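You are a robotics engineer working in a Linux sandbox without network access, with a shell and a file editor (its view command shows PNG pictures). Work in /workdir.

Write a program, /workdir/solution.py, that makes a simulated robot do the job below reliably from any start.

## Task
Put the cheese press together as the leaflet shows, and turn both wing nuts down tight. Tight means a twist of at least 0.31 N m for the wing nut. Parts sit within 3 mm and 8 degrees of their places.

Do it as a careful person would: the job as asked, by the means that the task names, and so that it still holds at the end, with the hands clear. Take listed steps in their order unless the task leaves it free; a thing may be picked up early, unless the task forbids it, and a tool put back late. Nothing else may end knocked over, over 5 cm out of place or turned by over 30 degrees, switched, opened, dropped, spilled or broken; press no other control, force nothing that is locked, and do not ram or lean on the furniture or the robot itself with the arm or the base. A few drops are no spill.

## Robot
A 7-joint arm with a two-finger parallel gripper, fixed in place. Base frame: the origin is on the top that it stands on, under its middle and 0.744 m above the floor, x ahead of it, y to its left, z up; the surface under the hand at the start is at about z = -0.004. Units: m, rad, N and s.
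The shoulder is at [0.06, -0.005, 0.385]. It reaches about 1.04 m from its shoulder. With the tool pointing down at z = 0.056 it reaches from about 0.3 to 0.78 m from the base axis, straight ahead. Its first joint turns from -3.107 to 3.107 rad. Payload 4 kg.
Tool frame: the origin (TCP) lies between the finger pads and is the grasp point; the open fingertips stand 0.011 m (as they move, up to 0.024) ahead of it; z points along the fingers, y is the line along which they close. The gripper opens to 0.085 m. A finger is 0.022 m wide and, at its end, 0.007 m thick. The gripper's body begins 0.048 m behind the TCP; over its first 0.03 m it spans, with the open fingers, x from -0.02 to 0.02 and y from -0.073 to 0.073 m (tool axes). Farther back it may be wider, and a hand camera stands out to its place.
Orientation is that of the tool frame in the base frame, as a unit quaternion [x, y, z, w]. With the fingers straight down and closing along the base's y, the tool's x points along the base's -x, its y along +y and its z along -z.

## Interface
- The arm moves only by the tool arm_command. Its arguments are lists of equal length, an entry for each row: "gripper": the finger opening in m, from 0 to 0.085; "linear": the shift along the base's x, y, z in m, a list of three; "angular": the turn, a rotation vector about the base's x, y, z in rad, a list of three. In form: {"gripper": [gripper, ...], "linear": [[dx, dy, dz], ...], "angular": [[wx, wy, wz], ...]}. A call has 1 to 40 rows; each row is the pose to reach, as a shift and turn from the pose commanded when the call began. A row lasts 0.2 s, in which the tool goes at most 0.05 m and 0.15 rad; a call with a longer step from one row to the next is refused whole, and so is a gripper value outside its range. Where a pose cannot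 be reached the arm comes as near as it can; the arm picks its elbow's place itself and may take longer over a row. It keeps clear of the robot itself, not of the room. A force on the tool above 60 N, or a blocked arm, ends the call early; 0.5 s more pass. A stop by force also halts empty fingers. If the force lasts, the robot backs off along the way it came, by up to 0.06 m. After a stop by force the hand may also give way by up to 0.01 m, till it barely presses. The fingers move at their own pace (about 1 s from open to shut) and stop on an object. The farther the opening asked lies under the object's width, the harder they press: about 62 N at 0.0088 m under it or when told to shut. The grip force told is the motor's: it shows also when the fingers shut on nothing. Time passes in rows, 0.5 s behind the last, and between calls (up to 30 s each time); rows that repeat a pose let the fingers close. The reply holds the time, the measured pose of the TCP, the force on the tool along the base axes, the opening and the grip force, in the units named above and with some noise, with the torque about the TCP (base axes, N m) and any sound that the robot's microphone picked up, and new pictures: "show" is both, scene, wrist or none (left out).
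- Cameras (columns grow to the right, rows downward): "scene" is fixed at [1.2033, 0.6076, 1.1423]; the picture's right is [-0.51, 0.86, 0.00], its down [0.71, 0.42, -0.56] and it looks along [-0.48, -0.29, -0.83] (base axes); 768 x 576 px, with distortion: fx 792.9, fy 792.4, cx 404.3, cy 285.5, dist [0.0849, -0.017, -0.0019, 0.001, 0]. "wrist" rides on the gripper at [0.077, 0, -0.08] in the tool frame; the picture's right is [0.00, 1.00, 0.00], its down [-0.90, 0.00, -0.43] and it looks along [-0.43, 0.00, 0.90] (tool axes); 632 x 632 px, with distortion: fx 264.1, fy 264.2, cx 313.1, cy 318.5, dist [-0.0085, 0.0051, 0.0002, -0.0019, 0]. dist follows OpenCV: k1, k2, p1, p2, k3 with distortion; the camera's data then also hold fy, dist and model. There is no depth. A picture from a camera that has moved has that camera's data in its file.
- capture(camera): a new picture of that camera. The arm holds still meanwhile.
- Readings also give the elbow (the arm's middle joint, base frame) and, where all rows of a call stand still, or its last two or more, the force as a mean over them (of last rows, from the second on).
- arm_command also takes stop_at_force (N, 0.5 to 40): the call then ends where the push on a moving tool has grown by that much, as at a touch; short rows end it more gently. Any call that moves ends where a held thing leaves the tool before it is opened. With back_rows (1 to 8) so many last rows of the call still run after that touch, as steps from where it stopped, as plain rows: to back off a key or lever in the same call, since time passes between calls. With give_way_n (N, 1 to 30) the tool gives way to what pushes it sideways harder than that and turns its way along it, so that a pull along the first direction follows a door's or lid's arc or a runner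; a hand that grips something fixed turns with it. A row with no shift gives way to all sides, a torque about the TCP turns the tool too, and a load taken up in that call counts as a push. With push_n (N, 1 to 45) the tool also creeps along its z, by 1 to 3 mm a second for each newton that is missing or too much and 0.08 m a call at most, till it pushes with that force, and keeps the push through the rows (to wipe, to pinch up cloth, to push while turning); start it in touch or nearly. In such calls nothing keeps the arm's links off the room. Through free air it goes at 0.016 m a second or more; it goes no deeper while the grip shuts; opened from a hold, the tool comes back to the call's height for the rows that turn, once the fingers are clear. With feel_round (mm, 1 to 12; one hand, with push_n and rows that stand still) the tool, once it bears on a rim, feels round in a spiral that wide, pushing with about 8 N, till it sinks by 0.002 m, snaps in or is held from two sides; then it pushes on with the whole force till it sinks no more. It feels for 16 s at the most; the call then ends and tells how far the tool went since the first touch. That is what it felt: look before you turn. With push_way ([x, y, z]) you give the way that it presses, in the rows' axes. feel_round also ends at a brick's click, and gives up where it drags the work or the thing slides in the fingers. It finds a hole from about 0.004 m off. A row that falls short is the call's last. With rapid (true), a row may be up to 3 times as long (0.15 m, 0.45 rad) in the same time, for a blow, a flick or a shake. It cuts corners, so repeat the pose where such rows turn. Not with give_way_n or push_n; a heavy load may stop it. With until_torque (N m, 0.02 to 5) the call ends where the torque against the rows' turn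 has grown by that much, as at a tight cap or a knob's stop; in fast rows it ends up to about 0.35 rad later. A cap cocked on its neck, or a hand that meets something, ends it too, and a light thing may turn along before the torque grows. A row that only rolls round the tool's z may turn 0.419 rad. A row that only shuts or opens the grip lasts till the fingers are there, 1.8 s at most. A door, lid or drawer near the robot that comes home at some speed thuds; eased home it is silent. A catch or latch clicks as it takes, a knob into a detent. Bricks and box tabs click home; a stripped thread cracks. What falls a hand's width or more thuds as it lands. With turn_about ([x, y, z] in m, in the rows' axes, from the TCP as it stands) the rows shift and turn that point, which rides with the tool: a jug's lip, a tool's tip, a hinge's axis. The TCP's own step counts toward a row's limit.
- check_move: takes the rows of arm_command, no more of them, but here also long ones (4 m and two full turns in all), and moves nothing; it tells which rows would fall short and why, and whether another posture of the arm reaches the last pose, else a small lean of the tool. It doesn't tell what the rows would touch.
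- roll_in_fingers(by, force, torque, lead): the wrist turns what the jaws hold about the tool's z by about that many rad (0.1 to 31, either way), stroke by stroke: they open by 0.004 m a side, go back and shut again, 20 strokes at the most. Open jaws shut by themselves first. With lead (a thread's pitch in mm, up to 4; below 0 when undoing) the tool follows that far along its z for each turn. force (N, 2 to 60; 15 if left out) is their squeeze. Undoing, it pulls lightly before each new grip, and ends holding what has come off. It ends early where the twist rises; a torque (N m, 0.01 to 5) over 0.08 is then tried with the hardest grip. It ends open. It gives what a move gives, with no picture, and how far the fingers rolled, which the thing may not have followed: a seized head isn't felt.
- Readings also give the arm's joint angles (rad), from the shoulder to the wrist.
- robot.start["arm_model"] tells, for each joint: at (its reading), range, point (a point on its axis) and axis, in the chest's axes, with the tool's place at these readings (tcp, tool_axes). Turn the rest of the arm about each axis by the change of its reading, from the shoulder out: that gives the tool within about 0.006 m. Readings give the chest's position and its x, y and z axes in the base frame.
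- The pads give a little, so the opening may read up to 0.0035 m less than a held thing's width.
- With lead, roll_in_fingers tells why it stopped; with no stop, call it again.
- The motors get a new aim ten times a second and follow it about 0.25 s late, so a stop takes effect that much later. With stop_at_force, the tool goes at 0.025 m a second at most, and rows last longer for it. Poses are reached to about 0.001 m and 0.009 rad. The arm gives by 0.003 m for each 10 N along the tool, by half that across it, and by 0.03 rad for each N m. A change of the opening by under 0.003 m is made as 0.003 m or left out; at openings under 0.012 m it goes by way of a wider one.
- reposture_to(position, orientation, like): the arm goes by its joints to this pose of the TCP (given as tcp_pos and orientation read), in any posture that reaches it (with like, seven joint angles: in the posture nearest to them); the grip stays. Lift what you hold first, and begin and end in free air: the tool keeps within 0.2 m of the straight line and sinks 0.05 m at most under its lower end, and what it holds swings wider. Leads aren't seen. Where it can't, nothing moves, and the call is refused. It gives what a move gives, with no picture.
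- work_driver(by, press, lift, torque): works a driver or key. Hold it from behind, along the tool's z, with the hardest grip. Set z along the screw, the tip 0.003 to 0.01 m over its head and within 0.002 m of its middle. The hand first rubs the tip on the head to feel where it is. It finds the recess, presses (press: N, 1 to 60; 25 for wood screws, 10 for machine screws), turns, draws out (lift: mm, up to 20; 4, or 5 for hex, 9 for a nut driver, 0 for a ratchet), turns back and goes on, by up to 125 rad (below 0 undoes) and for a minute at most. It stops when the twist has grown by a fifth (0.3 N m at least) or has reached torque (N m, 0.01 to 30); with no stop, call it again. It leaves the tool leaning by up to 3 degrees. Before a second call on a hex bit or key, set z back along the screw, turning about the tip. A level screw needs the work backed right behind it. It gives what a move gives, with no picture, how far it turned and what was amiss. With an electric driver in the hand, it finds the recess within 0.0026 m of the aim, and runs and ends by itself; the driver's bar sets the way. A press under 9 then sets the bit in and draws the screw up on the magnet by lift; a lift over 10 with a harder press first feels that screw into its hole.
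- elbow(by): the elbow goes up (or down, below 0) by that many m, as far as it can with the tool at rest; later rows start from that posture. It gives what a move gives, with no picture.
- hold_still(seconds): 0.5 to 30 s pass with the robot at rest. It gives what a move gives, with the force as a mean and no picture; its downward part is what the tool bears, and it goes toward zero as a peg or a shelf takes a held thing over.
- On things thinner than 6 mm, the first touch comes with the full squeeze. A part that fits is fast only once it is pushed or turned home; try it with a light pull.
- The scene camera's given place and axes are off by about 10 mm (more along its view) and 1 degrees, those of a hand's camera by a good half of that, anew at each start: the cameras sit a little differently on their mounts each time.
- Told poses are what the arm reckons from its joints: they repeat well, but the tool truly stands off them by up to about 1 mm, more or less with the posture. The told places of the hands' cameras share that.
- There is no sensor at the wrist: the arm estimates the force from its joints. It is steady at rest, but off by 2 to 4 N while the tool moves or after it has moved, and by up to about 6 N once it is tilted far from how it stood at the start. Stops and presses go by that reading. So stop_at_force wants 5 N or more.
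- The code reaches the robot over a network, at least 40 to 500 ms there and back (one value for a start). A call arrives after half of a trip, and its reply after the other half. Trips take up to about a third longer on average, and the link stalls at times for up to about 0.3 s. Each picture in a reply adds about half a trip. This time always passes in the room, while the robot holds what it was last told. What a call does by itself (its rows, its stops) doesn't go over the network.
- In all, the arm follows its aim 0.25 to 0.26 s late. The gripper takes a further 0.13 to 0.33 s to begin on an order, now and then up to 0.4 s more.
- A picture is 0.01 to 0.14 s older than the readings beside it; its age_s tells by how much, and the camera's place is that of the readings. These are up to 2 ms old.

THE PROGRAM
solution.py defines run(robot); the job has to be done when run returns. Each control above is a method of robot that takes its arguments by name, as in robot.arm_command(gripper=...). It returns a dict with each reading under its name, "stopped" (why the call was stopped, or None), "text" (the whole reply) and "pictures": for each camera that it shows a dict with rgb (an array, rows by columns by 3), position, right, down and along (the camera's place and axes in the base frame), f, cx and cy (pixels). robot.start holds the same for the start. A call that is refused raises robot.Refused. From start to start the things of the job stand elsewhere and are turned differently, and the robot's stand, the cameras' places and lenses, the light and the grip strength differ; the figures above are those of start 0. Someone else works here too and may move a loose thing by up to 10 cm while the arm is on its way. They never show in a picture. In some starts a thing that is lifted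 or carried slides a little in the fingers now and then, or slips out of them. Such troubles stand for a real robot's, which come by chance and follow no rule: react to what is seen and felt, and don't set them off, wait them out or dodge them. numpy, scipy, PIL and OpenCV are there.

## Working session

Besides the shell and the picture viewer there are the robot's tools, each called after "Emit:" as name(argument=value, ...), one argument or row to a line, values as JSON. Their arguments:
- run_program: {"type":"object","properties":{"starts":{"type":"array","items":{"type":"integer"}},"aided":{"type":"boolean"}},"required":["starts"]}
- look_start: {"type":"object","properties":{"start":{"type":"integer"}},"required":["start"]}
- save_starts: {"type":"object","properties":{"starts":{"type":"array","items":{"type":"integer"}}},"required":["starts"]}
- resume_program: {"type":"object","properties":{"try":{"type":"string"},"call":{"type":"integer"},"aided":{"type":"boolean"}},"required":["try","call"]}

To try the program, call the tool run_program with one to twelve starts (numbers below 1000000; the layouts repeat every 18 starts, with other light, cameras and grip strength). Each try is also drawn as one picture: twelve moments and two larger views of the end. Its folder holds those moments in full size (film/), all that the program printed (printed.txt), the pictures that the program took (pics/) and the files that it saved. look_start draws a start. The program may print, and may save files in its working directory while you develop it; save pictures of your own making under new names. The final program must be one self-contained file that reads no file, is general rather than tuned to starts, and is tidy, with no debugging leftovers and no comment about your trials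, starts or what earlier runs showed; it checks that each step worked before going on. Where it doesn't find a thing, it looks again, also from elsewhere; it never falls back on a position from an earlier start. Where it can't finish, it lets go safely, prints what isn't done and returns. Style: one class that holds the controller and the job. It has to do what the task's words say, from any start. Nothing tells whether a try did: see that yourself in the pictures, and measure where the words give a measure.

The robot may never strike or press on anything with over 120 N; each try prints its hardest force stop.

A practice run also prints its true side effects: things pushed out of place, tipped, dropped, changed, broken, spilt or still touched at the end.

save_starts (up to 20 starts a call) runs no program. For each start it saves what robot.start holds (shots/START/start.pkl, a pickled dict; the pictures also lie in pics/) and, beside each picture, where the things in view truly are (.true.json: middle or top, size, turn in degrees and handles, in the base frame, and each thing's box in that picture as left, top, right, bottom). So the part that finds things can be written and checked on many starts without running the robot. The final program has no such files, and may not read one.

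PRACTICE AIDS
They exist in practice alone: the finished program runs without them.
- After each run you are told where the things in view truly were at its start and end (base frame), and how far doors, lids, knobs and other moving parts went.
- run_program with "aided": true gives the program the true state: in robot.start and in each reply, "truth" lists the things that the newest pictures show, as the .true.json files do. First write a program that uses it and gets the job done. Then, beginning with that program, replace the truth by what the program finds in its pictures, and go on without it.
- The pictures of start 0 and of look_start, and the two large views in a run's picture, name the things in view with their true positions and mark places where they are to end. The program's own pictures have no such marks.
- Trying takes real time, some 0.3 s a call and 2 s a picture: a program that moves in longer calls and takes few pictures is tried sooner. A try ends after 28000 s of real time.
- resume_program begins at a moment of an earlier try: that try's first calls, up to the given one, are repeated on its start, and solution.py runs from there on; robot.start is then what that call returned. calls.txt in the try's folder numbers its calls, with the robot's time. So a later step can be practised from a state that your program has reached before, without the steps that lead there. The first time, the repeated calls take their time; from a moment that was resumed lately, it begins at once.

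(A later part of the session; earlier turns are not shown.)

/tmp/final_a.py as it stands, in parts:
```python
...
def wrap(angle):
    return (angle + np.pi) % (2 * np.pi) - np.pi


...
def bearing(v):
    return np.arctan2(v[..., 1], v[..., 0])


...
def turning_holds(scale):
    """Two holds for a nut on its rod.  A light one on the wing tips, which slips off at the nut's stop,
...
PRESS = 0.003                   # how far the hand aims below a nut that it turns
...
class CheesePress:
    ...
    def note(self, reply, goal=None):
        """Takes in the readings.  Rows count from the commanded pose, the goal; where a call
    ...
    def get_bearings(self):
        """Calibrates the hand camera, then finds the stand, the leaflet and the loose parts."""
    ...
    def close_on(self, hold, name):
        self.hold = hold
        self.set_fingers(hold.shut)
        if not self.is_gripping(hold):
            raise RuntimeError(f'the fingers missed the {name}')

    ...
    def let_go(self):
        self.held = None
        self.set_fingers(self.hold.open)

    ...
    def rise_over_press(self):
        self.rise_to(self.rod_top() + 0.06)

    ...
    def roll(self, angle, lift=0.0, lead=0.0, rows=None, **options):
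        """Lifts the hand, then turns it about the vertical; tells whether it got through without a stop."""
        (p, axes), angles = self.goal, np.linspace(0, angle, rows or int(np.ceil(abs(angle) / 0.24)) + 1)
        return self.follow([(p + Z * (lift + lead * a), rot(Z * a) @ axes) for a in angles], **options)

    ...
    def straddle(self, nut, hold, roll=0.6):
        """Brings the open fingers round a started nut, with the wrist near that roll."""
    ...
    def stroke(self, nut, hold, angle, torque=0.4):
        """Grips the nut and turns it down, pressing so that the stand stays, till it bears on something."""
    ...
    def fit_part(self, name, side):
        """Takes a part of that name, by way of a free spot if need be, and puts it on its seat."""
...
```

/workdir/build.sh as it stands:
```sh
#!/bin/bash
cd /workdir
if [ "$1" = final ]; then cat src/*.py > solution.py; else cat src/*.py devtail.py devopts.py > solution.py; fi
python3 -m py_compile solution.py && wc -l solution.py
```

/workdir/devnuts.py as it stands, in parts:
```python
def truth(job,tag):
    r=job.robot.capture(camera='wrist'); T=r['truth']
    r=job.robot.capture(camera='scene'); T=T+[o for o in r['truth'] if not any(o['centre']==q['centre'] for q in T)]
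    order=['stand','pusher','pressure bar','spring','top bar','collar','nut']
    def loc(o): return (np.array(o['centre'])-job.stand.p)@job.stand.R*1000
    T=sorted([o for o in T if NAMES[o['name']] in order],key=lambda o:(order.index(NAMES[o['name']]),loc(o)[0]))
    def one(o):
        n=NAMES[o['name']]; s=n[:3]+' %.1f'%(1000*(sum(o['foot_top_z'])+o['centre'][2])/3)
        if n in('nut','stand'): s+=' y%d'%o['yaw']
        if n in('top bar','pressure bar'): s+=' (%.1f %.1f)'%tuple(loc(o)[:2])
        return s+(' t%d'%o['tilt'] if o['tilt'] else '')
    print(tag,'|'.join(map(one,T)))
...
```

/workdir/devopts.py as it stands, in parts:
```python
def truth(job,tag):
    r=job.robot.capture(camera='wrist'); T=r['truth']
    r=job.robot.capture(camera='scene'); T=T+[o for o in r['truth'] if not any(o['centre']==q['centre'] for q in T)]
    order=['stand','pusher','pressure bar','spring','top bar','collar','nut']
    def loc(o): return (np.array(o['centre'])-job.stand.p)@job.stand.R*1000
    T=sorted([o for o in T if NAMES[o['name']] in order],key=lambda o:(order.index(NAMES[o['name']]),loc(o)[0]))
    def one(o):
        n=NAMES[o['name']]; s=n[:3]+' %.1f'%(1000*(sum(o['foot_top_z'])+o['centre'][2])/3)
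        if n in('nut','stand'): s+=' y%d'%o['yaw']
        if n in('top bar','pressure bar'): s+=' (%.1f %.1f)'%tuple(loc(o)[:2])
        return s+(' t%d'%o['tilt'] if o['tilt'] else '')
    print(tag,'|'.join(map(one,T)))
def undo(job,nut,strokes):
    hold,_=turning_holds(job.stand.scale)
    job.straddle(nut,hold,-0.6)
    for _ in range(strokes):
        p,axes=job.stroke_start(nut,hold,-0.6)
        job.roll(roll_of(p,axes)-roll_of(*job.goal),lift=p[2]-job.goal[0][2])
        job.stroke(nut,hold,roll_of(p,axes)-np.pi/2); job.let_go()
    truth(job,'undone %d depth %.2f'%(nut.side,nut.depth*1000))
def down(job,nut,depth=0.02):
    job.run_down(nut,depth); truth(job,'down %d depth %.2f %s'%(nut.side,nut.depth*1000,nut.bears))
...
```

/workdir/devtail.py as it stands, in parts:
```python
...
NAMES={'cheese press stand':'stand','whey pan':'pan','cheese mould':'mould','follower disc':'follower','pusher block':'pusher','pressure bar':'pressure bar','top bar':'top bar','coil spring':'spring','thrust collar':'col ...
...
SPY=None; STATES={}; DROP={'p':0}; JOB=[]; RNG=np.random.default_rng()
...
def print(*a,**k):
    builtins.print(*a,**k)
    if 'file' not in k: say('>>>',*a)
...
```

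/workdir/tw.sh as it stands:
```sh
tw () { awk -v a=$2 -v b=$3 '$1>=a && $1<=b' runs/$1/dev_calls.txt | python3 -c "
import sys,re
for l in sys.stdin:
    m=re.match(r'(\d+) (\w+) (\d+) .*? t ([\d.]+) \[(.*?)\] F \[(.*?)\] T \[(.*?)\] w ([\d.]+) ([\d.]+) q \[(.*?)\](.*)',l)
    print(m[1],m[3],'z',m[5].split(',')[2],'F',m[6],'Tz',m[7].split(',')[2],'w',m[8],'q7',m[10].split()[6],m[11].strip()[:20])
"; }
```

Emit:
resume_program(
  try="043_start110",
  call=643,
  aided=true,
)

```text
start 110: the program ran to its end; ended at 2160 s after 166 calls; force stops 0; side effects: none; picture: runs/047_start110/film.png
truly, at the start (base frame, m): cheese press stand middle [0.358, 0.109, 0.095], turned -130.0 degrees; whey pan middle [0.452, 0.291, 0.006], turned 140.0 degrees; cheese mould middle [0.563, 0.121, 0.03], turned 50.0 degrees; follower disc middle [0.621, 0.306, 0.021], turned -130.0 degrees; pusher block middle [0.496, 0.403, 0.038], turned -46.0 degrees; pressure bar middle [0.648, 0.407, 0.005], turned 142.0 degrees; top bar middle [0.727, 0.239, 0.001], turned 34.0 degrees; coil spring middle [0.572, 0.209, 0.015], turned -146.0 degrees; thrust collar middle [0.572, 0.364, 0.001], turned 132.0 degrees; coil spring middle [0.541, 0.429, 0.015], turned -121.0 degrees; thrust collar middle [0.452, 0.291, 0.005], turned 140.0 degrees; wing nut middle [0.648, 0.244, 0.008], turned 50.0 degrees; wing nut middle [0.506, 0.191, 0.004], turned -14.0 degrees; cheese press leaflet middle [0.592, -0.087, 0.129], turned -130.0 degrees
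truly, at the end (base frame, m): cheese press stand middle [0.357, 0.112, 0.095], turned -133.0 degrees; whey pan middle [0.357, 0.111, 0.034], turned 127.0 degrees; cheese mould middle [0.357, 0.112, 0.061], turned 127.0 degrees; follower disc middle [0.357, 0.112, 0.056], turned -113.0 degrees; pusher block middle [0.357, 0.112, 0.081], turned -74.0 degrees; pressure bar middle [0.357, 0.112, 0.122], turned -133.0 degrees; top bar middle [0.357, 0.111, 0.172], turned 47.0 degrees; coil spring middle [0.416, 0.176, 0.151], turned -142.0 degrees; thrust collar middle [0.297, 0.047, 0.178], turned 149.0 degrees; coil spring middle [0.297, 0.047, 0.146], turned -145.0 degrees; thrust collar middle [0.416, 0.177, 0.182], turned 21.0 degrees; wing nut middle [0.297, 0.047, 0.194], turned -109.0 degrees; wing nut middle [0.416, 0.177, 0.198], turned 64.0 degrees; cheese press leaflet middle [0.592, -0.087, 0.129], turned -130.0 degrees
start sta 95.0 y-131|pus 81.3|pre 121.7 (-0.5 1.5)|spr 148.7|spr 148.3|top 171.0 (0.2 0.7)|col 180.3|col 180.0|nut 196.0 y75|nut 195.0 y119
undone -1 depth 4.25 sta 95.0 y-131|pus 82.3|pre 122.7 (-0.6 0.1) t1|spr 151.7 t1|spr 147.7 t1|top 173.0 (0.8 -0.0) t1|col 183.3 t1|col 179.7 t1|nut 199.0 y-169|nut 195.0 y120
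down 1 depth 8.38 True sta 95.0 y-131|pus 82.3|pre 122.7 (-0.6 -0.4) t1|spr 151.7 t1|spr 147.7 t1|top 173.0 (0.8 -0.5) t1|col 183.3 t1|col 179.7 t1|nut 199.0 y-169|nut 195.0 y121
undone 1 depth 5.02 sta 95.0 y-131|pus 82.0|pre 122.7 (-1.2 0.4)|spr 149.3|spr 149.3|top 172.7 (-0.6 -0.4)|col 181.0|col 181.0|nut 199.0 y-169|nut 198.0 y-154
down 1 depth 6.77 True sta 95.0 y-131|pus 82.0|pre 122.7 (0.2 0.2)|spr 149.3|spr 149.3|top 172.7 (0.2 0.2)|col 181.0|col 181.0|nut 199.0 y-169|nut 197.0 y147
undone 1 depth 3.52 sta 95.0 y-131|pus 82.0|pre 122.7 (0.2 0.2)|spr 149.3|spr 149.3|top 172.7 (0.2 0.2)|col 181.0|col 181.0|nut 199.0 y-169|nut 200.0 y-153
down -1 depth 9.99 True sta 95.0 y-131|pus 81.7|pre 122.7 (0.3 -0.6) t2|spr 146.0 t2|spr 152.3 t2|top 172.3 (-0.4 -1.2) t2|col 178.3 t2|col 184.3|nut 193.7 y-108|nut 200.0 y-153
down 1 depth 5.62 True sta 95.0 y-133|pus 81.3 t1|pre 122.0 (1.7 0.9) t1|spr 146.3 t1|spr 150.7 t1|top 171.7 (1.0 0.3) t1|col 178.3 t1|col 182.3 t1|nut 193.7 y-109|nut 198.0 y64
```

```bash
cd /workdir && cat >> devnuts.py <<'E'
def sweep(job,n,step,tag,limit=9):
    y0=bearing(job.R[:,0]); out=[]
    for i in range(n):
        job.roll(step)
        out.append('%.0f:%.2f'%(1000*wrap(bearing(job.R[:,0])-y0),job.twist))
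        if abs(job.twist)>limit: break
    print(tag,' '.join(out))
def probe(job,nut,limit=1.0):
    _,hold=turning_holds(job.stand.scale)
    job.straddle(nut,hold); job.close_on(hold,'nut'); job.roll(0,lift=-3*PRESS)
    sweep(job,25,-0.012,'in',limit); truth(job,'in')
    sweep(job,20,0.012,'out'); truth(job,'out')
    job.let_go()
E
cat devnuts.py > devopts.py; cat >> devopts.py <<'E'
def main(job):
    job.get_bearings()
    job.fit_part('nut',1)
    nut=job.nuts[1]
    truth(job,'started %.2f'%(nut.depth*1000))
    for d in (0.005,0.008,0.011,0.014,0.018,0.022,0.026):
        down(job,nut,d)
        if nut.bears: probe(job,nut)
    job.rise_over_press()
E
./build.sh
```

```text
1971 solution.py
```

Emit:
run_program(
  starts=[110],
  aided=true,
)

```text
start 110: the program ran to its end; ended at 824 s after 533 calls; force stops 0; side effects: none; picture: runs/048_start110/film.png
truly, at the start (base frame, m): cheese press stand middle [0.358, 0.109, 0.095], turned -130.0 degrees; whey pan middle [0.452, 0.291, 0.006], turned 140.0 degrees; cheese mould middle [0.563, 0.121, 0.03], turned 50.0 degrees; follower disc middle [0.621, 0.306, 0.021], turned -130.0 degrees; pusher block middle [0.496, 0.403, 0.038], turned -46.0 degrees; pressure bar middle [0.648, 0.407, 0.005], turned 142.0 degrees; top bar middle [0.727, 0.239, 0.001], turned 34.0 degrees; coil spring middle [0.572, 0.209, 0.015], turned -146.0 degrees; thrust collar middle [0.572, 0.364, 0.001], turned 132.0 degrees; coil spring middle [0.541, 0.429, 0.015], turned -121.0 degrees; thrust collar middle [0.452, 0.291, 0.005], turned 140.0 degrees; wing nut middle [0.648, 0.244, 0.008], turned 50.0 degrees; wing nut middle [0.506, 0.191, 0.004], turned -14.0 degrees; cheese press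 leaflet middle [0.592, -0.087, 0.129], turned -130.0 degrees
truly, at the end (base frame, m): cheese press stand middle [0.336, 0.194, 0.095], turned 176.0 degrees; whey pan middle [0.469, 0.312, 0.006], turned 145.0 degrees; cheese mould middle [0.563, 0.121, 0.03], turned 50.0 degrees; follower disc middle [0.621, 0.306, 0.021], turned -130.0 degrees; pusher block middle [0.496, 0.403, 0.038], turned -46.0 degrees; pressure bar middle [0.648, 0.407, 0.005], turned 142.0 degrees; top bar middle [0.727, 0.239, 0.001], turned 34.0 degrees; coil spring middle [0.572, 0.209, 0.015], turned -146.0 degrees; thrust collar middle [0.572, 0.364, 0.001], turned 132.0 degrees; coil spring middle [0.541, 0.429, 0.015], turned -121.0 degrees; thrust collar middle [0.466, 0.308, 0.005], turned 145.0 degrees; wing nut middle [0.648, 0.244, 0.008], turned 50.0 degrees; wing nut middle [0.423, 0.188, 0.196], turned -109.0 degrees; cheese press leaflet middle [0.592, -0.087, 0.129], turned -130.0 degrees
414.4 -32.0)|spr 15.3|spr 15.3|top 1.3 (335.9 -200.3)|col 5.0|col 1.0|nut 196.0 y-82|nut 8.0 y50
in -8:0.30 -21:0.33 -36:0.22 -40:0.19 -54:0.22 -67:0.20 -77:0.35 -84:0.46 -98:0.41 -108:0.46 -119:0.43 -134:0.37 -144:0.29 -160:0.33 -170:0.43 -183:0.36 -192:0.34 -205:0.33 -211:0.52 -221:0.63 -236:0.63 -243:0.57 -253:0.72 -271:0.55 -273:0.69
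in sta 95.0 y-156|pus 38.0|pre 5.0 (414.4 -32.0)|spr 15.3|spr 15.3|top 1.3 (335.9 -200.3)|col 5.0|col 1.0|nut 196.0 y-92|nut 8.0 y50
out 0:0.51 2:0.28 6:0.06 13:-0.16 22:-0.29 31:-0.29 43:-0.24 59:-0.22 71:-0.20 81:-0.23 91:-0.22 107:-0.32 116:-0.24 126:-0.32 142:-0.29 153:-0.25 168:-0.19 179:-0.19 191:-0.16 204:-0.20
out sta 95.0 y-156|pus 38.0|pre 5.0 (414.4 -32.0)|spr 15.3|spr 15.3|top 1.3 (335.9 -200.3)|col 5.0|col 1.0|nut 196.0 y-81|nut 8.0 y50
down 1 depth 7.85 True sta 95.0 y-157|pus 38.0|pre 5.0 (414.4 -32.0)|spr 15.3|spr 15.3|top 1.3 (335.9 -200.3)|col 5.0|col 1.0|nut 196.0 y-85|nut 8.0 y50
in -6:0.07 -20:0.06 -32:0.03 -46:-0.03 -56:0.09 -66:0.20 -75:0.19 -85:0.21 -98:0.26 -111:0.34 -120:0.34 -134:0.42 -149:0.48 -157:0.49 -173:0.49 -182:0.44 -193:0.42 -203:0.43 -210:0.64 -217:0.76 -228:0.74 -237:0.85 -251:0.81 -266:0.67 -279:0.59
in sta 95.0 y-160|pus 38.0|pre 5.0 (414.4 -32.0)|spr 15.3|spr 15.3|top 1.3 (335.9 -200.3)|col 5.0|col 1.0|nut 196.0 y-95|nut 8.0 y50
out 2:0.30 6:0.10 13:0.04 18:-0.10 29:-0.23 38:-0.26 49:-0.22 65:-0.11 76:-0.17 86:-0.13 97:-0.21 113:-0.20 120:-0.15 136:-0.15 148:-0.21 164:-0.16 174:-0.28 185:-0.28 200:-0.23 210:-0.17
out sta 95.0 y-160|pus 38.0|pre 5.0 (414.4 -32.0)|spr 15.3|spr 15.3|top 1.3 (335.9 -200.3)|col 5.0|col 1.0|nut 196.0 y-85|nut 8.0 y50
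down 1 depth 8.13 True sta 95.0 y-177|pus 38.0|pre 5.0 (414.4 -32.0)|spr 15.3|spr 15.3|top 1.3 (335.9 -200.3)|col 5.0|col 1.0|nut 196.0 y-109|nut 8.0 y50
in -4:0.29 -16:0.30 -30:0.33 -44:0.29 -55:0.25 -67:0.40 -78:0.42 -89:0.34 -99:0.20 -110:0.23 -119:0.23 -129:0.25 -142:0.33 -152:0.41 -161:0.41 -171:0.38 -182:0.36 -201:0.46 -211:0.44 -222:0.48 -232:0.53 -249:0.59 -257:0.49 -267:0.45 -280:0.55
in sta 95.0 y176|pus 38.0|pre 5.0 (414.4 -32.0)|spr 15.3|spr 15.3|top 1.3 (335.9 -200.3)|col 5.0|col 1.0|nut 196.0 y-119|nut 8.0 y50
out 0:0.26 4:0.05 10:-0.16 19:-0.35 27:-0.34 44:-0.35 54:-0.29 68:-0.33 77:-0.34 85:-0.31 100:-0.35 117:-0.31 128:-0.28 136:-0.26 153:-0.26 164:-0.27 172:-0.35 189:-0.35 198:-0.28 208:-0.30
out sta 95.0 y176|pus 38.0|pre 5.0 (414.4 -32.0)|spr 15.3|spr 15.3|top 1.3 (335.9 -200.3)|col 5.0|col 1.0|nut 196.0 y-109|nut 8.0 y50
```

```bash
cd /workdir && sed 's/|pus.*|col 1.0//; s/|nut 8.0.*//' runs/048_start110/printed.txt | cut -c1-330; grep "stroke\|straddle" runs/048_start110/log.txt | cut -c1-120
```

```text
started 1.97 sta 95.0 y-130|nut 201.0 y-154
down 1 depth 4.97 False sta 95.0 y-129|nut 198.0 y-153
down 1 depth 7.80 True sta 95.0 y-138|nut 196.0 y-73
in -6:0.27 -18:0.31 -31:0.22 -43:0.27 -55:0.29 -62:0.25 -72:0.31 -94:0.00 -98:0.16 -107:0.13 -114:0.33 -122:0.39 -141:0.36 -154:0.45 -157:0.65 -172:0.61 -187:0.37 -194:0.67 -211:0.54 -218:0.79 -235:0.71 -238:0.96 -255:0.76 -271:0.61 -286:0.55
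in sta 95.0 y-148|nut 196.0 y-83
out 3:0.29 7:0.11 13:-0.06 22:-0.22 32:-0.29 46:-0.25 55:-0.19 68:-0.25 80:-0.27 92:-0.39 99:-0.37 118:-0.30 125:-0.34 142:-0.30 152:-0.25 165:-0.24 179:-0.27 188:-0.15 202:-0.08 211:-0.13
out sta 95.0 y-148|nut 196.0 y-73
down 1 depth 7.81 True sta 95.0 y-148|nut 196.0 y-77
in -6:0.05 -18:0.02 -30:-0.05 -46:0.01 -58:0.12 -68:0.15 -77:0.12 -86:0.11 -101:0.14 -111:0.19 -123:0.25 -136:0.22 -147:0.11 -156:0.13 -172:0.14 -182:0.08 -193:0.16 -203:0.41 -206:0.45 -219:0.49 -238:0.45 -239:0.67 -253:0.57 -267:0.53 -283:0.54
in sta 95.0 y-152|nut 196.0 y-87
out 3:0.26 7:0.06 16:-0.18 19:-0.29 31:-0.29 39:-0.26 49:-0.19 66:-0.21 75:-0.16 90:-0.19 104:-0.28 116:-0.28 124:-0.28 140:-0.25 152:-0.28 162:-0.27 175:-0.39 186:-0.36 199:-0.29 209:-0.32
out sta 95.0 y-152|nut 196.0 y-77
down 1 depth 7.83 True sta 95.0 y-151|nut 196.0 y-80
in -4:0.01 -17:0.08 -30:0.04 -44:0.08 -56:0.06 -67:0.24 -77:0.17 -83:0.16 -94:0.09 -107:0.18 -119:0.16 -135:0.19 -142:0.21 -157:0.26 -171:0.27 -178:0.30 -191:0.28 -204:0.32 -211:0.42 -226:0.27 -230:0.58 -245:0.53 -246:0.59 -271:0.47 -271:0.69
in sta 95.0 y-154|nut 196.0 y-89
out -3:0.46 0:0.26 7:0.03 13:-0.08 25:-0.24 34:-0.22 44:-0.32 57:-0.34 67:-0.30 82:-0.35 96:-0.37 105:-0.38 115:-0.35 129:-0.38 138:-0.30 155:-0.17 165:-0.15 177:-0.18 194:-0.11 202:-0.08
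out sta 95.0 y-154|nut 196.0 y-79
down 1 depth 7.84 True sta 95.0 y-154|nut 196.0 y-82
in -8:0.30 -21:0.33 -36:0.22 -40:0.19 -54:0.22 -67:0.20 -77:0.35 -84:0.46 -98:0.41 -108:0.46 -119:0.43 -134:0.37 -144:0.29 -160:0.33 -170:0.43 -183:0.36 -192:0.34 -205:0.33 -211:0.52 -221:0.63 -236:0.63 -243:0.57 -253:0.72 -271:0.55 -273:0.69
in sta 95.0 y-156|nut 196.0 y-92
out 0:0.51 2:0.28 6:0.06 13:-0.16 22:-0.29 31:-0.29 43:-0.24 59:-0.22 71:-0.20 81:-0.23 91:-0.22 107:-0.32 116:-0.24 126:-0.32 142:-0.29 153:-0.25 168:-0.19 179:-0.19 191:-0.16 204:-0.20
out sta 95.0 y-156|nut 196.0 y-81
down 1 depth 7.85 True sta 95.0 y-157|nut 196.0 y-85
in -6:0.07 -20:0.06 -32:0.03 -46:-0.03 -56:0.09 -66:0.20 -75:0.19 -85:0.21 -98:0.26 -111:0.34 -120:0.34 -134:0.42 -149:0.48 -157:0.49 -173:0.49 -182:0.44 -193:0.42 -203:0.43 -210:0.64 -217:0.76 -228:0.74 -237:0.85 -251:0.81 -266:0.67 -279:0.59
in sta 95.0 y-160|nut 196.0 y-95
out 2:0.30 6:0.10 13:0.04 18:-0.10 29:-0.23 38:-0.26 49:-0.22 65:-0.11 76:-0.17 86:-0.13 97:-0.21 113:-0.20 120:-0.15 136:-0.15 148:-0.21 164:-0.16 174:-0.28 185:-0.28 200:-0.23 210:-0.17
out sta 95.0 y-160|nut 196.0 y-85
down 1 depth 8.13 True sta 95.0 y-177|nut 196.0 y-109
in -4:0.29 -16:0.30 -30:0.33 -44:0.29 -55:0.25 -67:0.40 -78:0.42 -89:0.34 -99:0.20 -110:0.23 -119:0.23 -129:0.25 -142:0.33 -152:0.41 -161:0.41 -171:0.38 -182:0.36 -201:0.46 -211:0.44 -222:0.48 -232:0.53 -249:0.59 -257:0.49 -267:0.45 -280:0.55
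in sta 95.0 y176|nut 196.0 y-119
out 0:0.26 4:0.05 10:-0.16 19:-0.35 27:-0.34 44:-0.35 54:-0.29 68:-0.33 77:-0.34 85:-0.31 100:-0.35 117:-0.31 128:-0.28 136:-0.26 153:-0.26 164:-0.27 172:-0.35 189:-0.35 198:-0.28 208:-0.30
out sta 95.0 y176|nut 196.0 y-109
[118]   straddle nut [414.9 178.7 199. ] yaw 27 tilt 0 sc 0.61 (err [-1.1  1.7 -2. ] yaw -154 tilt 0)
[139]   straddle nut [415.  178.4 198.8] yaw 23 tilt 0 sc 0.53 (err [ 0.  -0.6  0.8] yaw -153 tilt 0)
[154]   stroke True depth 7.80 w 0.0283 q [ 0.64  0.48  0.25  1.97 -0.18  0.71 -0.72]
[160]   straddle nut [417.  174.5 195.7] yaw 108 tilt 0 sc 0.54 (err [-0.   0.5 -0.3] yaw -73 tilt 0)
[215]   straddle nut [419.8 175.  194.7] yaw 106 tilt 0 sc 0.50 (err [-0.2 -1.  -1.3] yaw -73 tilt 0)
[218]   stroke True depth 7.81 w 0.0428 q [ 0.49  0.48  0.05  1.95 -0.04  0.71 -0.2 ]
[224]   straddle nut [418.6 175.3 194.6] yaw 104 tilt 0 sc 0.50 (err [-1.4 -0.7 -1.4] yaw -77 tilt 0)
[279]   straddle nut [420.1 175.2 194.4] yaw 103 tilt 0 sc 0.48 (err [ 0.1 -0.8 -1.6] yaw -77 tilt 0)
[282]   stroke True depth 7.83 w 0.0428 q [ 0.49  0.48  0.05  1.95 -0.04  0.72 -0.24]
[288]   straddle nut [419.  175.9 194.7] yaw 101 tilt 0 sc 0.50 (err [-1.  -0.1 -1.3] yaw -80 tilt 0)
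[343]   straddle nut [420.7 176.2 194.5] yaw 100 tilt 0 sc 0.50 (err [-0.3 -0.8 -1.5] yaw -79 tilt 0)
[346]   stroke True depth 7.84 w 0.0428 q [ 0.5   0.48  0.06  1.95 -0.04  0.71 -0.29]
[352]   straddle nut [419.6 176.2 194.2] yaw 98 tilt 0 sc 0.49 (err [-1.4  0.2 -1.8] yaw -82 tilt 0)
[407]   straddle nut [421.6 176.9 194.5] yaw 98 tilt 0 sc 0.46 (err [-0.4 -1.1 -1.5] yaw -81 tilt 0)
[410]   stroke True depth 7.85 w 0.0428 q [ 0.5   0.49  0.06  1.94 -0.04  0.72 -0.34]
[416]   straddle nut [420.8 178.1 194.1] yaw 95 tilt 0 sc 0.50 (err [-1.2  0.1 -1.9] yaw -85 tilt 0)
[471]   straddle nut [421.5 178.6 195.5] yaw 95 tilt 0 sc 0.48 (err [-0.5 -0.4 -0.5] yaw -85 tilt 0)
[474]   stroke True depth 8.13 w 0.0361 q [ 0.71  0.5   0.36  1.96 -0.26  0.73 -1.27]
[480]   straddle nut [421.8 186.5 196.2] yaw 72 tilt 0 sc 0.48 (err [-0.2 -0.5  0.2] yaw -109 tilt 0)
```

```bash
cd /workdir && python3 - <<'E'
import pickle
s=pickle.load(open('/workdir/runs/048_start110/states.pkl','rb'))
print([k for k in sorted(s) if 100<k<165])
E
python3 - <<'E'
s=open('/workdir/devnuts.py').read()
s=s.replace("T=sorted([o for o in T if NAMES[o['name']] in order]","T=sorted([o for o in T if NAMES[o['name']] in order and o['centre'][2]>0.06]")
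open('/workdir/devnuts.py','w').write(s)
E
. ./tw.sh; tw 048_start110 100 156 | cut -c1-120; tw 047_start110 611 776 | awk '$2==40' | cut -c1-120
```

```text
[113, 116, 137, 158]
100 17 z  0.2181 F -1.6, -0.5, 1.3 Tz  0.02 w 0.0428 q7 1.97 yaw 2971 stopped in 
101 18 z  0.2174 F -0.4, 2.4, 3.3 Tz  -0.06 w 0.0428 q7 -1.36 yaw -1113
102 1 z  0.2187 F -1.2, 1.4, -2.7 Tz  -0.14 w 0.0428 q7 -1.35 yaw -1108
103 18 z  0.2185 F -1.0, -1.2, -0.4 Tz  -0.1 w 0.0428 q7 1.96 yaw 2973
104 1 z  0.2273 F -1.4, 0.0, -3.3 Tz  -0.03 w 0.0428 q7 1.98 yaw 2971
105 1 z  0.2277 F -2.3, -0.2, -4.6 Tz  0.06 w 0.0428 q7 1.97 yaw 2969
106 1 z  0.2278 F -2.1, -0.1, -4.6 Tz  0.05 w 0.0428 q7 1.97 yaw 2969
107 17 z  0.2188 F -0.4, 0.3, 1.0 Tz  -0.1 w 0.0428 q7 1.96 yaw 2975 stopped in 
108 18 z  0.2178 F -1.0, 0.5, 3.3 Tz  0.27 w 0.0428 q7 -1.36 yaw -1110
109 1 z  0.2184 F -0.1, -0.5, -3.9 Tz  0.17 w 0.0428 q7 -1.36 yaw -1106
110 1 z  0.2182 F 1.2, -0.4, -2.3 Tz  0.13 w 0.0428 q7 -1.36 yaw -1103
111 2 z  0.2181 F -0.13, -0.76, -1.1 Tz  0.12 w 0.0531 q7 -1.36 yaw -1103
112 2 z  0.253 F -1.2, -0.2, -1.9 Tz  -0.09 w 0.0531 q7 -1.39 yaw -1103
117 30 z  0.2532 F -0.4, -0.6, -0.1 Tz  0.07 w 0.0529 q7 1.32 yaw 2034
118 8 z  0.2151 F -1.4, 0.4, 0.1 Tz  0.01 w 0.0529 q7 1.28 yaw 2034
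119 1 z  0.2151 F -1.35, 0.33, 0.36 Tz  0.01 w 0.0529 q7 1.28 yaw 2033
120 2 z  0.2154 F -0.71, 1.25, 1.34 Tz  0.03 w 0.0428 q7 1.28 yaw 2043
121 40 z  0.2145 F 0.2, -3.3, 6.5 Tz  -0.05 w 0.0428 q7 -1.26 yaw -1103
122 2 z  0.2144 F -0.39, -0.69, -0.79 Tz  -0.05 w 0.0536 q7 -1.26 yaw -1103
123 15 z  0.2142 F -1.5, -1.2, -0.6 Tz  0.11 w 0.0536 q7 1.27 yaw 2041
124 2 z  0.2142 F -1.78, -1.33, -0.5 Tz  0.11 w 0.0428 q7 1.26 yaw 2036
125 40 z  0.2136 F -0.5, -3.4, 7.5 Tz  0.03 w 0.0428 q7 -1.27 yaw -1106
126 2 z  0.2135 F -0.23, -0.95, 0.78 Tz  0.0 w 0.0536 q7 -1.27 yaw -1106
127 15 z  0.2134 F -0.8, -0.4, 0.1 Tz  0.01 w 0.0536 q7 1.26 yaw 2034
128 2 z  0.2134 F -0.72, -0.41, 0.36 Tz  0.03 w 0.0428 q7 1.26 yaw 2033
129 40 z  0.2129 F -2.1, -3.6, 6.8 Tz  0.04 w 0.0428 q7 -1.27 yaw -1108
130 2 z  0.2128 F -2.0, -0.93, 0.12 Tz  0.02 w 0.0536 q7 -1.27 yaw -1108
131 15 z  0.2127 F -1.7, 0.6, -0.7 Tz  0.05 w 0.0536 q7 1.26 yaw 2033
132 2 z  0.2131 F 0.42, 1.14, -0.24 Tz  0.01 w 0.0428 q7 1.26 yaw 2034
133 40 z  0.2121 F -1.1, 1.4, 8.1 Tz  0.0 w 0.0428 q7 -1.27 yaw -1106
134 2 z  0.212 F -0.33, 0.92, 1.27 Tz  0.0 w 0.0531 q7 -1.27 yaw -1106
138 29 z  0.2148 F 0.7, 0.7, -0.8 Tz  0.04 w 0.0536 q7 1.21 yaw 1969
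139 1 z  0.2145 F 0.8, 0.9, -0.9 Tz  0.03 w 0.0536 q7 1.21 yaw 1967
140 1 z  0.2146 F 0.68, 0.83, -1.02 Tz  0.03 w 0.0536 q7 1.21 yaw 1967
141 2 z  0.2149 F 0.08, 1.09, -0.76 Tz  0.03 w 0.0428 q7 1.21 yaw 1967
142 40 z  0.2141 F -1.2, 1.1, 5.8 Tz  0.21 w 0.0428 q7 -1.27 yaw -1103
143 2 z  0.2141 F 0.14, -0.44, -0.57 Tz  0.18 w 0.0536 q7 -1.27 yaw -1103
144 15 z  0.2144 F -1.3, -0.9, -0.2 Tz  0.18 w 0.0536 q7 1.27 yaw 2041
145 2 z  0.2148 F -0.86, 1.07, 0.77 Tz  0.1 w 0.0428 q7 1.27 yaw 2041
146 40 z  0.2137 F -2.6, 3.8, 7.6 Tz  -0.11 w 0.0428 q7 -1.26 yaw -1103
147 2 z  0.2137 F -1.0, -0.17, 0.04 Tz  -0.08 w 0.0536 q7 -1.27 yaw -1106
148 15 z  0.213 F -1.5, -0.5, -1.1 Tz  0.02 w 0.0536 q7 1.27 yaw 2043
149 2 z  0.2136 F -0.24, 0.16, -0.65 Tz  0.04 w 0.0428 q7 1.27 yaw 2041
150 40 z  0.2127 F -2.1, 3.2, 6.8 Tz  0.07 w 0.0428 q7 -1.26 yaw -1101
151 2 z  0.2125 F -0.84, -0.8, -0.08 Tz  0.13 w 0.0536 q7 -1.26 yaw -1103
152 15 z  0.2129 F -1.1, 0.1, -0.8 Tz  0.05 w 0.0536 q7 1.27 yaw 2043
153 2 z  0.2131 F -1.01, 0.3, -0.67 Tz  0.08 w 0.0428 q7 1.26 yaw 2036
154 40 z  0.2087 F -0.5, 0.0, 0.4 Tz  0.09 w 0.0283 q7 -0.72 yaw -429 stopped in 
155 2 z  0.2086 F -0.99, -0.95, 1.05 Tz  0.1 w 0.0529 q7 -0.72 yaw -427
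618 40 z  0.2119 F -1.5, -1.3, 1.2 Tz  -0.03 w 0.0428 q7 1.17 yaw 1619 stopped in 
622 40 z  0.2117 F -1.3, -3.7, 10.0 Tz  -0.03 w 0.0428 q7 1.26 yaw 1739
626 40 z  0.2131 F -2.6, -0.3, 8.3 Tz  0.08 w 0.0428 q7 1.27 yaw 1739
630 40 z  0.214 F -1.9, -3.1, 10.2 Tz  -0.11 w 0.0428 q7 1.26 yaw 1739
634 40 z  0.2147 F -1.0, -3.6, 11.2 Tz  -0.05 w 0.0428 q7 1.26 yaw 1739
645 40 z  0.2091 F 0.4, 0.4, -0.8 Tz  0.34 w 0.0428 q7 -0.16 yaw 505 stopped in r
654 40 z  0.2095 F 0.0, -2.9, 5.7 Tz  -0.03 w 0.0428 q7 1.05 yaw 2027
658 40 z  0.211 F 0.4, 0.3, 5.0 Tz  -0.02 w 0.0428 q7 1.06 yaw 2029
662 40 z  0.2118 F 0.6, 0.4, 4.6 Tz  0.06 w 0.0428 q7 1.06 yaw 2032
666 40 z  0.2121 F 0.6, 2.1, 4.4 Tz  0.1 w 0.0428 q7 1.06 yaw 2033
670 40 z  0.2129 F 0.2, -1.0, 4.9 Tz  0.06 w 0.0428 q7 1.06 yaw 2033
679 40 z  0.2123 F -2.5, 2.1, 5.9 Tz  0.19 w 0.0428 q7 -1.44 yaw -1107
683 40 z  0.2115 F -3.6, 2.0, 7.3 Tz  0.08 w 0.0428 q7 -1.41 yaw -1108
687 40 z  0.2106 F -0.8, -1.2, -0.5 Tz  0.12 w 0.0428 q7 0.3 yaw 1011 stopped in 
696 40 z  0.2129 F -2.0, -2.1, 7.2 Tz  -0.02 w 0.0428 q7 1.13 yaw 2029
700 40 z  0.2142 F -2.0, -0.2, 5.6 Tz  -0.09 w 0.0428 q7 1.13 yaw 2029
704 40 z  0.2143 F -1.2, -0.5, -0.5 Tz  -0.22 w 0.0428 q7 0.75 yaw 1543 stopped in 
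708 40 z  0.2144 F -0.2, -3.2, 7.3 Tz  -0.08 w 0.0428 q7 1.14 yaw 2027
712 40 z  0.2155 F -0.9, -3.6, 6.3 Tz  0.0 w 0.0428 q7 1.14 yaw 2024
723 40 z  0.2131 F -4.0, 2.4, 8.5 Tz  -0.09 w 0.0428 q7 -1.47 yaw -1389
727 40 z  0.212 F -2.6, 3.1, 8.4 Tz  0.13 w 0.0428 q7 -1.43 yaw -1381
731 40 z  0.2111 F -3.6, 2.4, 9.9 Tz  0.08 w 0.0428 q7 -1.42 yaw -1385
735 40 z  0.2105 F -2.5, 3.2, 8.9 Tz  0.11 w 0.0428 q7 -1.4 yaw -1384
739 40 z  0.2098 F -2.3, 2.1, 9.3 Tz  -0.01 w 0.0428 q7 -1.39 yaw -1388
743 40 z  0.209 F -1.0, 2.4, 9.8 Tz  0.18 w 0.0428 q7 -1.36 yaw -1387
747 40 z  0.2079 F -2.5, -1.3, 10.2 Tz  0.26 w 0.0428 q7 -1.35 yaw -1384
751 40 z  0.2075 F -1.3, -1.0, 3.0 Tz  0.03 w 0.0428 q7 -0.39 yaw -287 stopped in 
764 40 z  0.2132 F -2.0, 3.4, 4.9 Tz  -0.05 w 0.0428 q7 -1.21 yaw -1106
768 40 z  0.2125 F -0.4, 2.6, 9.6 Tz  0.27 w 0.0428 q7 -1.2 yaw -1103
772 40 z  0.212 F -0.4, -0.2, 0.2 Tz  0.11 w 0.0428 q7 -0.7 yaw -481 stopped in 
```

```bash
cd /workdir && cat devnuts.py > devopts.py; cat >> devopts.py <<'E'
RESUME=('048_start110',137)
PRESS=0.006
def truth(job,tag):
    T=job.robot.capture(camera='wrist')['truth']
    st=[o for o in T if NAMES[o['name']]=='stand'][0]
    print(tag,'t %.0f'%SPY.t,'stand',st['yaw'],[(o['foot_top_z'],o['centre'][2],(o['yaw']-st['yaw'])%360) for o in T if NAMES[o['name']]=='nut' and o['centre'][2]>0.1])
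def home(job,nut):
    for _ in range(3):
        d=nut.depth; down(job,nut,0.014)
        if nut.depth-d<0.0001: break
def main(job):
    job.note(job.robot.start)
    b=job.nuts[1]
    truth(job,'start')
    for _ in range(5): job.note(job.robot.hold_still(seconds=30))
    truth(job,'waited')
    home(job,b)
    undo(job,b,5)
    home(job,b)
    undo(job,b,5)
    for _ in range(5): job.note(job.robot.hold_still(seconds=30))
    truth(job,'waited')
    home(job,b)
    job.rise_over_press()
E
./build.sh
```

```text
1986 solution.py
```

Emit:
resume_program(
  try="048_start110",
  call=137,
  aided=true,
)

```text
start 110: the program ran to its end; ended at 1088 s after 161 calls; force stops 0; side effects: none; picture: runs/049_start110/film.png
truly, at the start (base frame, m): cheese press stand middle [0.358, 0.109, 0.095], turned -130.0 degrees; whey pan middle [0.452, 0.291, 0.006], turned 140.0 degrees; cheese mould middle [0.563, 0.121, 0.03], turned 50.0 degrees; follower disc middle [0.621, 0.306, 0.021], turned -130.0 degrees; pusher block middle [0.496, 0.403, 0.038], turned -46.0 degrees; pressure bar middle [0.648, 0.407, 0.005], turned 142.0 degrees; top bar middle [0.727, 0.239, 0.001], turned 34.0 degrees; coil spring middle [0.572, 0.209, 0.015], turned -146.0 degrees; thrust collar middle [0.572, 0.364, 0.001], turned 132.0 degrees; coil spring middle [0.541, 0.429, 0.015], turned -121.0 degrees; thrust collar middle [0.452, 0.291, 0.005], turned 140.0 degrees; wing nut middle [0.648, 0.244, 0.008], turned 50.0 degrees; wing nut middle [0.506, 0.191, 0.004], turned -14.0 degrees; cheese press leaflet middle [0.592, -0.087, 0.129], turned -130.0 degrees
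truly, at the end (base frame, m): cheese press stand middle [0.358, 0.116, 0.095], turned -139.0 degrees; whey pan middle [0.452, 0.291, 0.006], turned 140.0 degrees; cheese mould middle [0.563, 0.121, 0.03], turned 50.0 degrees; follower disc middle [0.621, 0.306, 0.021], turned -130.0 degrees; pusher block middle [0.496, 0.403, 0.038], turned -46.0 degrees; pressure bar middle [0.648, 0.407, 0.005], turned 142.0 degrees; top bar middle [0.727, 0.239, 0.001], turned 34.0 degrees; coil spring middle [0.572, 0.209, 0.015], turned -146.0 degrees; thrust collar middle [0.572, 0.364, 0.001], turned 132.0 degrees; coil spring middle [0.541, 0.429, 0.015], turned -121.0 degrees; thrust collar middle [0.452, 0.291, 0.005], turned 140.0 degrees; wing nut middle [0.648, 0.244, 0.008], turned 50.0 degrees; wing nut middle [0.425, 0.174, 0.196], turned -74.0 degrees; cheese press leaflet middle [0.592, -0.087, 0.129], turned -130.0 degrees
start t 0 stand -129.0 [([0.187, 0.209], 0.198, 336.0)]
waited t 487 stand -129.0 [([0.187, 0.209], 0.198, 336.0)]
down 1 depth 7.75 True t 565 stand -140.0 [([0.185, 0.207], 0.196, 65.0)]
down 1 depth 7.77 True t 574 stand -141.0 [([0.185, 0.207], 0.196, 65.0)]
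undone 1 depth 4.35 t 674 stand -138.0 [([0.188, 0.21], 0.199, 162.0)]
down 1 depth 7.76 True t 755 stand -138.0 [([0.185, 0.207], 0.196, 66.0)]
down 1 depth 7.78 True t 764 stand -138.0 [([0.185, 0.207], 0.196, 65.0)]
undone 1 depth 5.12 t 842 stand -138.0 [([0.187, 0.209], 0.198, 343.0)]
waited t 996 stand -138.0 [([0.187, 0.209], 0.198, 343.0)]
down 1 depth 5.37 True t 1009 stand -138.0 [([0.187, 0.209], 0.198, 284.0)]
down 1 depth 7.96 True t 1077 stand -139.0 [([0.185, 0.207], 0.196, 65.0)]
down 1 depth 7.98 True t 1087 stand -139.0 [([0.185, 0.207], 0.196, 65.0)]
```

```bash
cd /workdir && python3 - <<'E'
import pickle
s=pickle.load(open('/workdir/runs/047_start110/states.pkl','rb'))
print(sorted(s))
E
wc -l runs/047_start110/calls.txt; grep -n capture runs/047_start110/calls.txt | tail -24 | tr '\n' ';'; cat runs/047_start110/log.txt | cut -c1-130
```

```text
[613, 640, 649, 674, 691, 718, 759]
809 runs/047_start110/calls.txt
610:610 1554.6 s capture;644:644 1595.1 s capture;645:645 1595.4 s capture;646:646 1595.6 s capture;669:669 1696.2 s capture;670:670 1696.4 s capture;673:673 1701.6 s capture;680:680 1714.3 s capture;681:681 1714.5 s capture;682:682 1714.8 s capture;705:705 1802.5 s capture;706:706 1802.8 s capture;707:707 1803.1 s capture;722:722 1851.2 s capture;723:723 1851.4 s capture;724:724 1851.7 s capture;747:747 1939.9 s capture;748:748 1940.2 s capture;751:751 1944.2 s capture;786:786 2088.1 s capture;787:787 2088.3 s capture;792:792 2097.7 s capture;807:807 2158.2 s capture;808:808 2158.4 s capture;[612] >>> start sta 95.0 y-131|pus 81.3|pre 121.7 (-0.5 1.5)|spr 148.7|spr 148.3|top 171.0 (0.2 0.7)|col 180.3|col 180.0|nut 196.0
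[615]   straddle nut [298.   43.  195.2] yaw 75 tilt 0 sc 0.61 (err [ 0.   0.  -0.8] yaw 75 tilt 0)
[618]   stroke True depth 7.28 w 0.0428 q [-0.27  0.25 -0.52  2.41  0.25  0.51  1.17]
[637] >>> undone -1 depth 4.25 sta 95.0 y-131|pus 82.3|pre 122.7 (-0.6 0.1) t1|spr 151.7 t1|spr 147.7 t1|top 173.0 (0.8 -0.0) t1|c
[642]   straddle nut [412.2 175.6 193. ] yaw 120 tilt 0 sc 0.51 (err [-0.8 -0.4 -2. ] yaw 120 tilt 0)
[645]   stroke True depth 8.38 w 0.0428 q [ 0.25  0.49 -0.29  1.96  0.22  0.7  -0.16]
[648] >>> down 1 depth 8.38 True sta 95.0 y-131|pus 82.3|pre 122.7 (-0.6 -0.4) t1|spr 151.7 t1|spr 147.7 t1|top 173.0 (0.8 -0.5) t
[651]   straddle nut [412.1 175.2 193.4] yaw 122 tilt 0 sc 0.54 (err [-0.9 -0.8 -1.6] yaw 121 tilt 0)
[673] >>> undone 1 depth 5.02 sta 95.0 y-131|pus 82.0|pre 122.7 (-1.2 0.4)|spr 149.3|spr 149.3|top 172.7 (-0.6 -0.4)|col 181.0|col
[676]   straddle nut [413.9 175.3 196.5] yaw 26 tilt 0 sc 0.51 (err [ 0.9 -0.7 -1.5] yaw -154 tilt 0)
[687]   stroke True depth 6.77 w 0.0428 q [ 0.2   0.5  -0.35  1.95  0.25  0.73  0.3 ]
[690] >>> down 1 depth 6.77 True sta 95.0 y-131|pus 82.0|pre 122.7 (0.2 0.2)|spr 149.3|spr 149.3|top 172.7 (0.2 0.2)|col 181.0|col
[693]   straddle nut [413.9 176.  196.4] yaw 147 tilt 0 sc 0.48 (err [-0.1 -0.  -0.6] yaw 147 tilt 0)
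[704]   stroke True depth 5.13 w 0.0428 q [ 0.1   0.52 -0.49  1.95  0.35  0.75  0.75]
[715] >>> undone 1 depth 3.52 sta 95.0 y-131|pus 82.0|pre 122.7 (0.2 0.2)|spr 149.3|spr 149.3|top 172.7 (0.2 0.2)|col 181.0|col 18
[720]   straddle nut [299.   43.3 197.5] yaw 11 tilt 0 sc 0.58 (err [ 0.  -0.7 -1.5] yaw -169 tilt 0)
[751]   stroke True depth 9.99 w 0.0428 q [ 0.28  0.22  0.13  2.43 -0.07  0.48 -0.39]
[754] >>> down -1 depth 9.99 True sta 95.0 y-131|pus 81.7|pre 122.7 (0.3 -0.6) t2|spr 146.0 t2|spr 152.3 t2|top 172.3 (-0.4 -1.2) 
[761]   straddle nut [415.  175.4 197.9] yaw 27 tilt 0 sc 0.59 (err [ 1.  -0.6 -2.1] yaw -153 tilt 0)
[772]   stroke True depth 5.62 w 0.0428 q [ 0.7   0.48  0.34  1.96 -0.24  0.73 -0.7 ]
[775] >>> down 1 depth 5.62 True sta 95.0 y-133|pus 81.3 t1|pre 122.0 (1.7 0.9) t1|spr 146.3 t1|spr 150.7 t1|top 171.7 (1.0 0.3) t
[776] end t 2159.5 real 1275
```

```bash
cd /workdir && python3 - <<'E'
s=open('/workdir/devnuts.py').read()
s=s.replace("""    r=job.robot.capture(camera='scene'); T=T+[o for o in r['truth'] if not any(o['centre']==q['centre'] for q in T)]\n""","")
s+='''def hub(job,nut,angle,torque=0.7):
    _,hold=turning_holds(job.stand.scale)
    job.straddle(nut,hold,0.6 if angle>0 else -1.0); job.stroke(nut,hold,angle,torque); job.let_go()
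    truth(job,'hub %d depth %.2f %s'%(nut.side,nut.depth*1000,nut.bears))
'''
open('/workdir/devnuts.py','w').write(s)
E
cat devnuts.py > devopts.py; cat >> devopts.py <<'E'
RESUME=('047_start110',718)
def main(job):
    global PRESS
    job.note(job.robot.start)
    a,b=job.nuts[-1],job.nuts[1]
    truth(job,'start')
    down(job,a,0.0070)
    PRESS=0.006
    for _ in range(9):
        hub(job,a,1.75)
    job.rise_over_press()
E
./build.sh
```

```text
1976 solution.py
```

Emit:
resume_program(
  try="047_start110",
  call=751,
  aided=true,
)

```text
start 110: the program ran to its end; ended at 2194 s after 86 calls; force stops 0; side effects: none; picture: runs/050_start110/film.png
truly, at the start (base frame, m): cheese press stand middle [0.358, 0.109, 0.095], turned -130.0 degrees; whey pan middle [0.452, 0.291, 0.006], turned 140.0 degrees; cheese mould middle [0.563, 0.121, 0.03], turned 50.0 degrees; follower disc middle [0.621, 0.306, 0.021], turned -130.0 degrees; pusher block middle [0.496, 0.403, 0.038], turned -46.0 degrees; pressure bar middle [0.648, 0.407, 0.005], turned 142.0 degrees; top bar middle [0.727, 0.239, 0.001], turned 34.0 degrees; coil spring middle [0.572, 0.209, 0.015], turned -146.0 degrees; thrust collar middle [0.572, 0.364, 0.001], turned 132.0 degrees; coil spring middle [0.541, 0.429, 0.015], turned -121.0 degrees; thrust collar middle [0.452, 0.291, 0.005], turned 140.0 degrees; wing nut middle [0.648, 0.244, 0.008], turned 50.0 degrees; wing nut middle [0.506, 0.191, 0.004], turned -14.0 degrees; cheese press leaflet middle [0.592, -0.087, 0.129], turned -130.0 degrees
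truly, at the end (base frame, m): cheese press stand middle [0.355, 0.11, 0.095], turned -131.0 degrees; whey pan middle [0.356, 0.109, 0.035], turned 129.0 degrees; cheese mould middle [0.356, 0.109, 0.062], turned 129.0 degrees; follower disc middle [0.356, 0.11, 0.057], turned -111.0 degrees; pusher block middle [0.356, 0.11, 0.082], turned -72.0 degrees; pressure bar middle [0.356, 0.11, 0.122], turned -131.0 degrees; top bar middle [0.355, 0.109, 0.172], turned 49.0 degrees; coil spring middle [0.413, 0.175, 0.152], turned -141.0 degrees; thrust collar middle [0.298, 0.043, 0.178], turned 149.0 degrees; coil spring middle [0.297, 0.043, 0.146], turned -143.0 degrees; thrust collar middle [0.413, 0.175, 0.184], turned 172.0 degrees; wing nut middle [0.297, 0.044, 0.193], turned -143.0 degrees; wing nut middle [0.413, 0.176, 0.2], turned -153.0 degrees; cheese press leaflet middle [0.592, -0.087, 0.129], turned -130.0 degrees
start sta 95.0 y-131|pus 82.0|pre 122.7 (0.2 0.2)|spr 149.3|spr 149.3|top 172.7 (0.2 0.2)|col 181.0|col 181.0|nut 199.0 y-169|nut 200.0 y-153
down -1 depth 7.00 False sta 95.0 y-131|pus 82.3|pre 122.7 (0.2 0.2)|spr 149.3|spr 149.7|top 172.7 (0.8 -0.5)|col 181.0|col 181.7|nut 196.0 y-110|nut 200.0 y-153
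hub -1 depth 7.42 False sta 95.0 y-131|pus 82.3|pre 122.7 (0.2 0.2)|spr 148.7|spr 150.3|top 172.7 (0.2 0.2)|col 180.7|col 182.0|nut 196.0 y150|nut 200.0 y-153
hub -1 depth 7.84 False sta 95.0 y-131|pus 82.3|pre 123.0 (0.2 0.2) t1|spr 148.3 t1|spr 150.7 t1|top 173.0 (0.2 0.2) t1|col 180.3 t1|col 182.7 t1|nut 196.0 y50|nut 200.0 y-153
hub -1 depth 8.25 False sta 95.0 y-131|pus 82.3|pre 123.0 (0.2 0.2) t1|spr 148.0 t1|spr 151.7 t1|top 173.0 (-0.6 -0.4) t1|col 179.7 t1|col 183.7 t1|nut 195.0 y-49|nut 200.0 y-153
hub -1 depth 8.67 False sta 95.0 y-131|pus 82.3|pre 123.0 (0.2 0.2) t2|spr 147.3 t2|spr 152.0 t2|top 173.0 (-0.6 -0.4) t2|col 179.3 t1|col 184.3 t1|nut 195.0 y-149|nut 200.0 y-153
hub -1 depth 9.09 False sta 95.0 y-131|pus 82.3|pre 122.7 (0.2 0.2) t2|spr 147.0 t2|spr 152.3 t2|top 173.0 (-0.6 -0.4) t2|col 178.7 t2|col 184.3|nut 194.3 y111|nut 200.0 y-153
hub -1 depth 9.50 False sta 95.0 y-131|pus 82.0 t1|pre 122.7 (0.2 0.2) t2|spr 146.7 t2|spr 152.3 t2|top 173.0 (-0.6 -0.4) t2|col 178.7 t2|col 184.3|nut 194.0 y11|nut 200.0 y-153
hub -1 depth 9.92 False sta 95.0 y-131|pus 81.7 t1|pre 123.0 (0.2 0.2) t2|spr 146.0 t2|spr 152.3 t2|top 172.3 (-1.2 0.4) t2|col 178.3 t2|col 184.3|nut 194.0 y-87|nut 200.0 y-153
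hub -1 depth 10.17 True sta 95.0 y-131|pus 81.7|pre 122.3 (0.2 0.2) t2|spr 146.0 t2|spr 152.3 t2|top 172.3 (-1.2 0.4) t2|col 177.7 t2|col 184.3 t1|nut 193.3 y-143|nut 200.0 y-153
hub -1 depth 10.19 True sta 95.0 y-131|pus 81.7 t1|pre 122.3 (0.2 0.2) t2|spr 146.0 t2|spr 152.3 t2|top 172.3 (-1.2 0.4) t2|col 178.0 t2|col 184.3 t1|nut 193.3 y-143|nut 200.0 y-153
```

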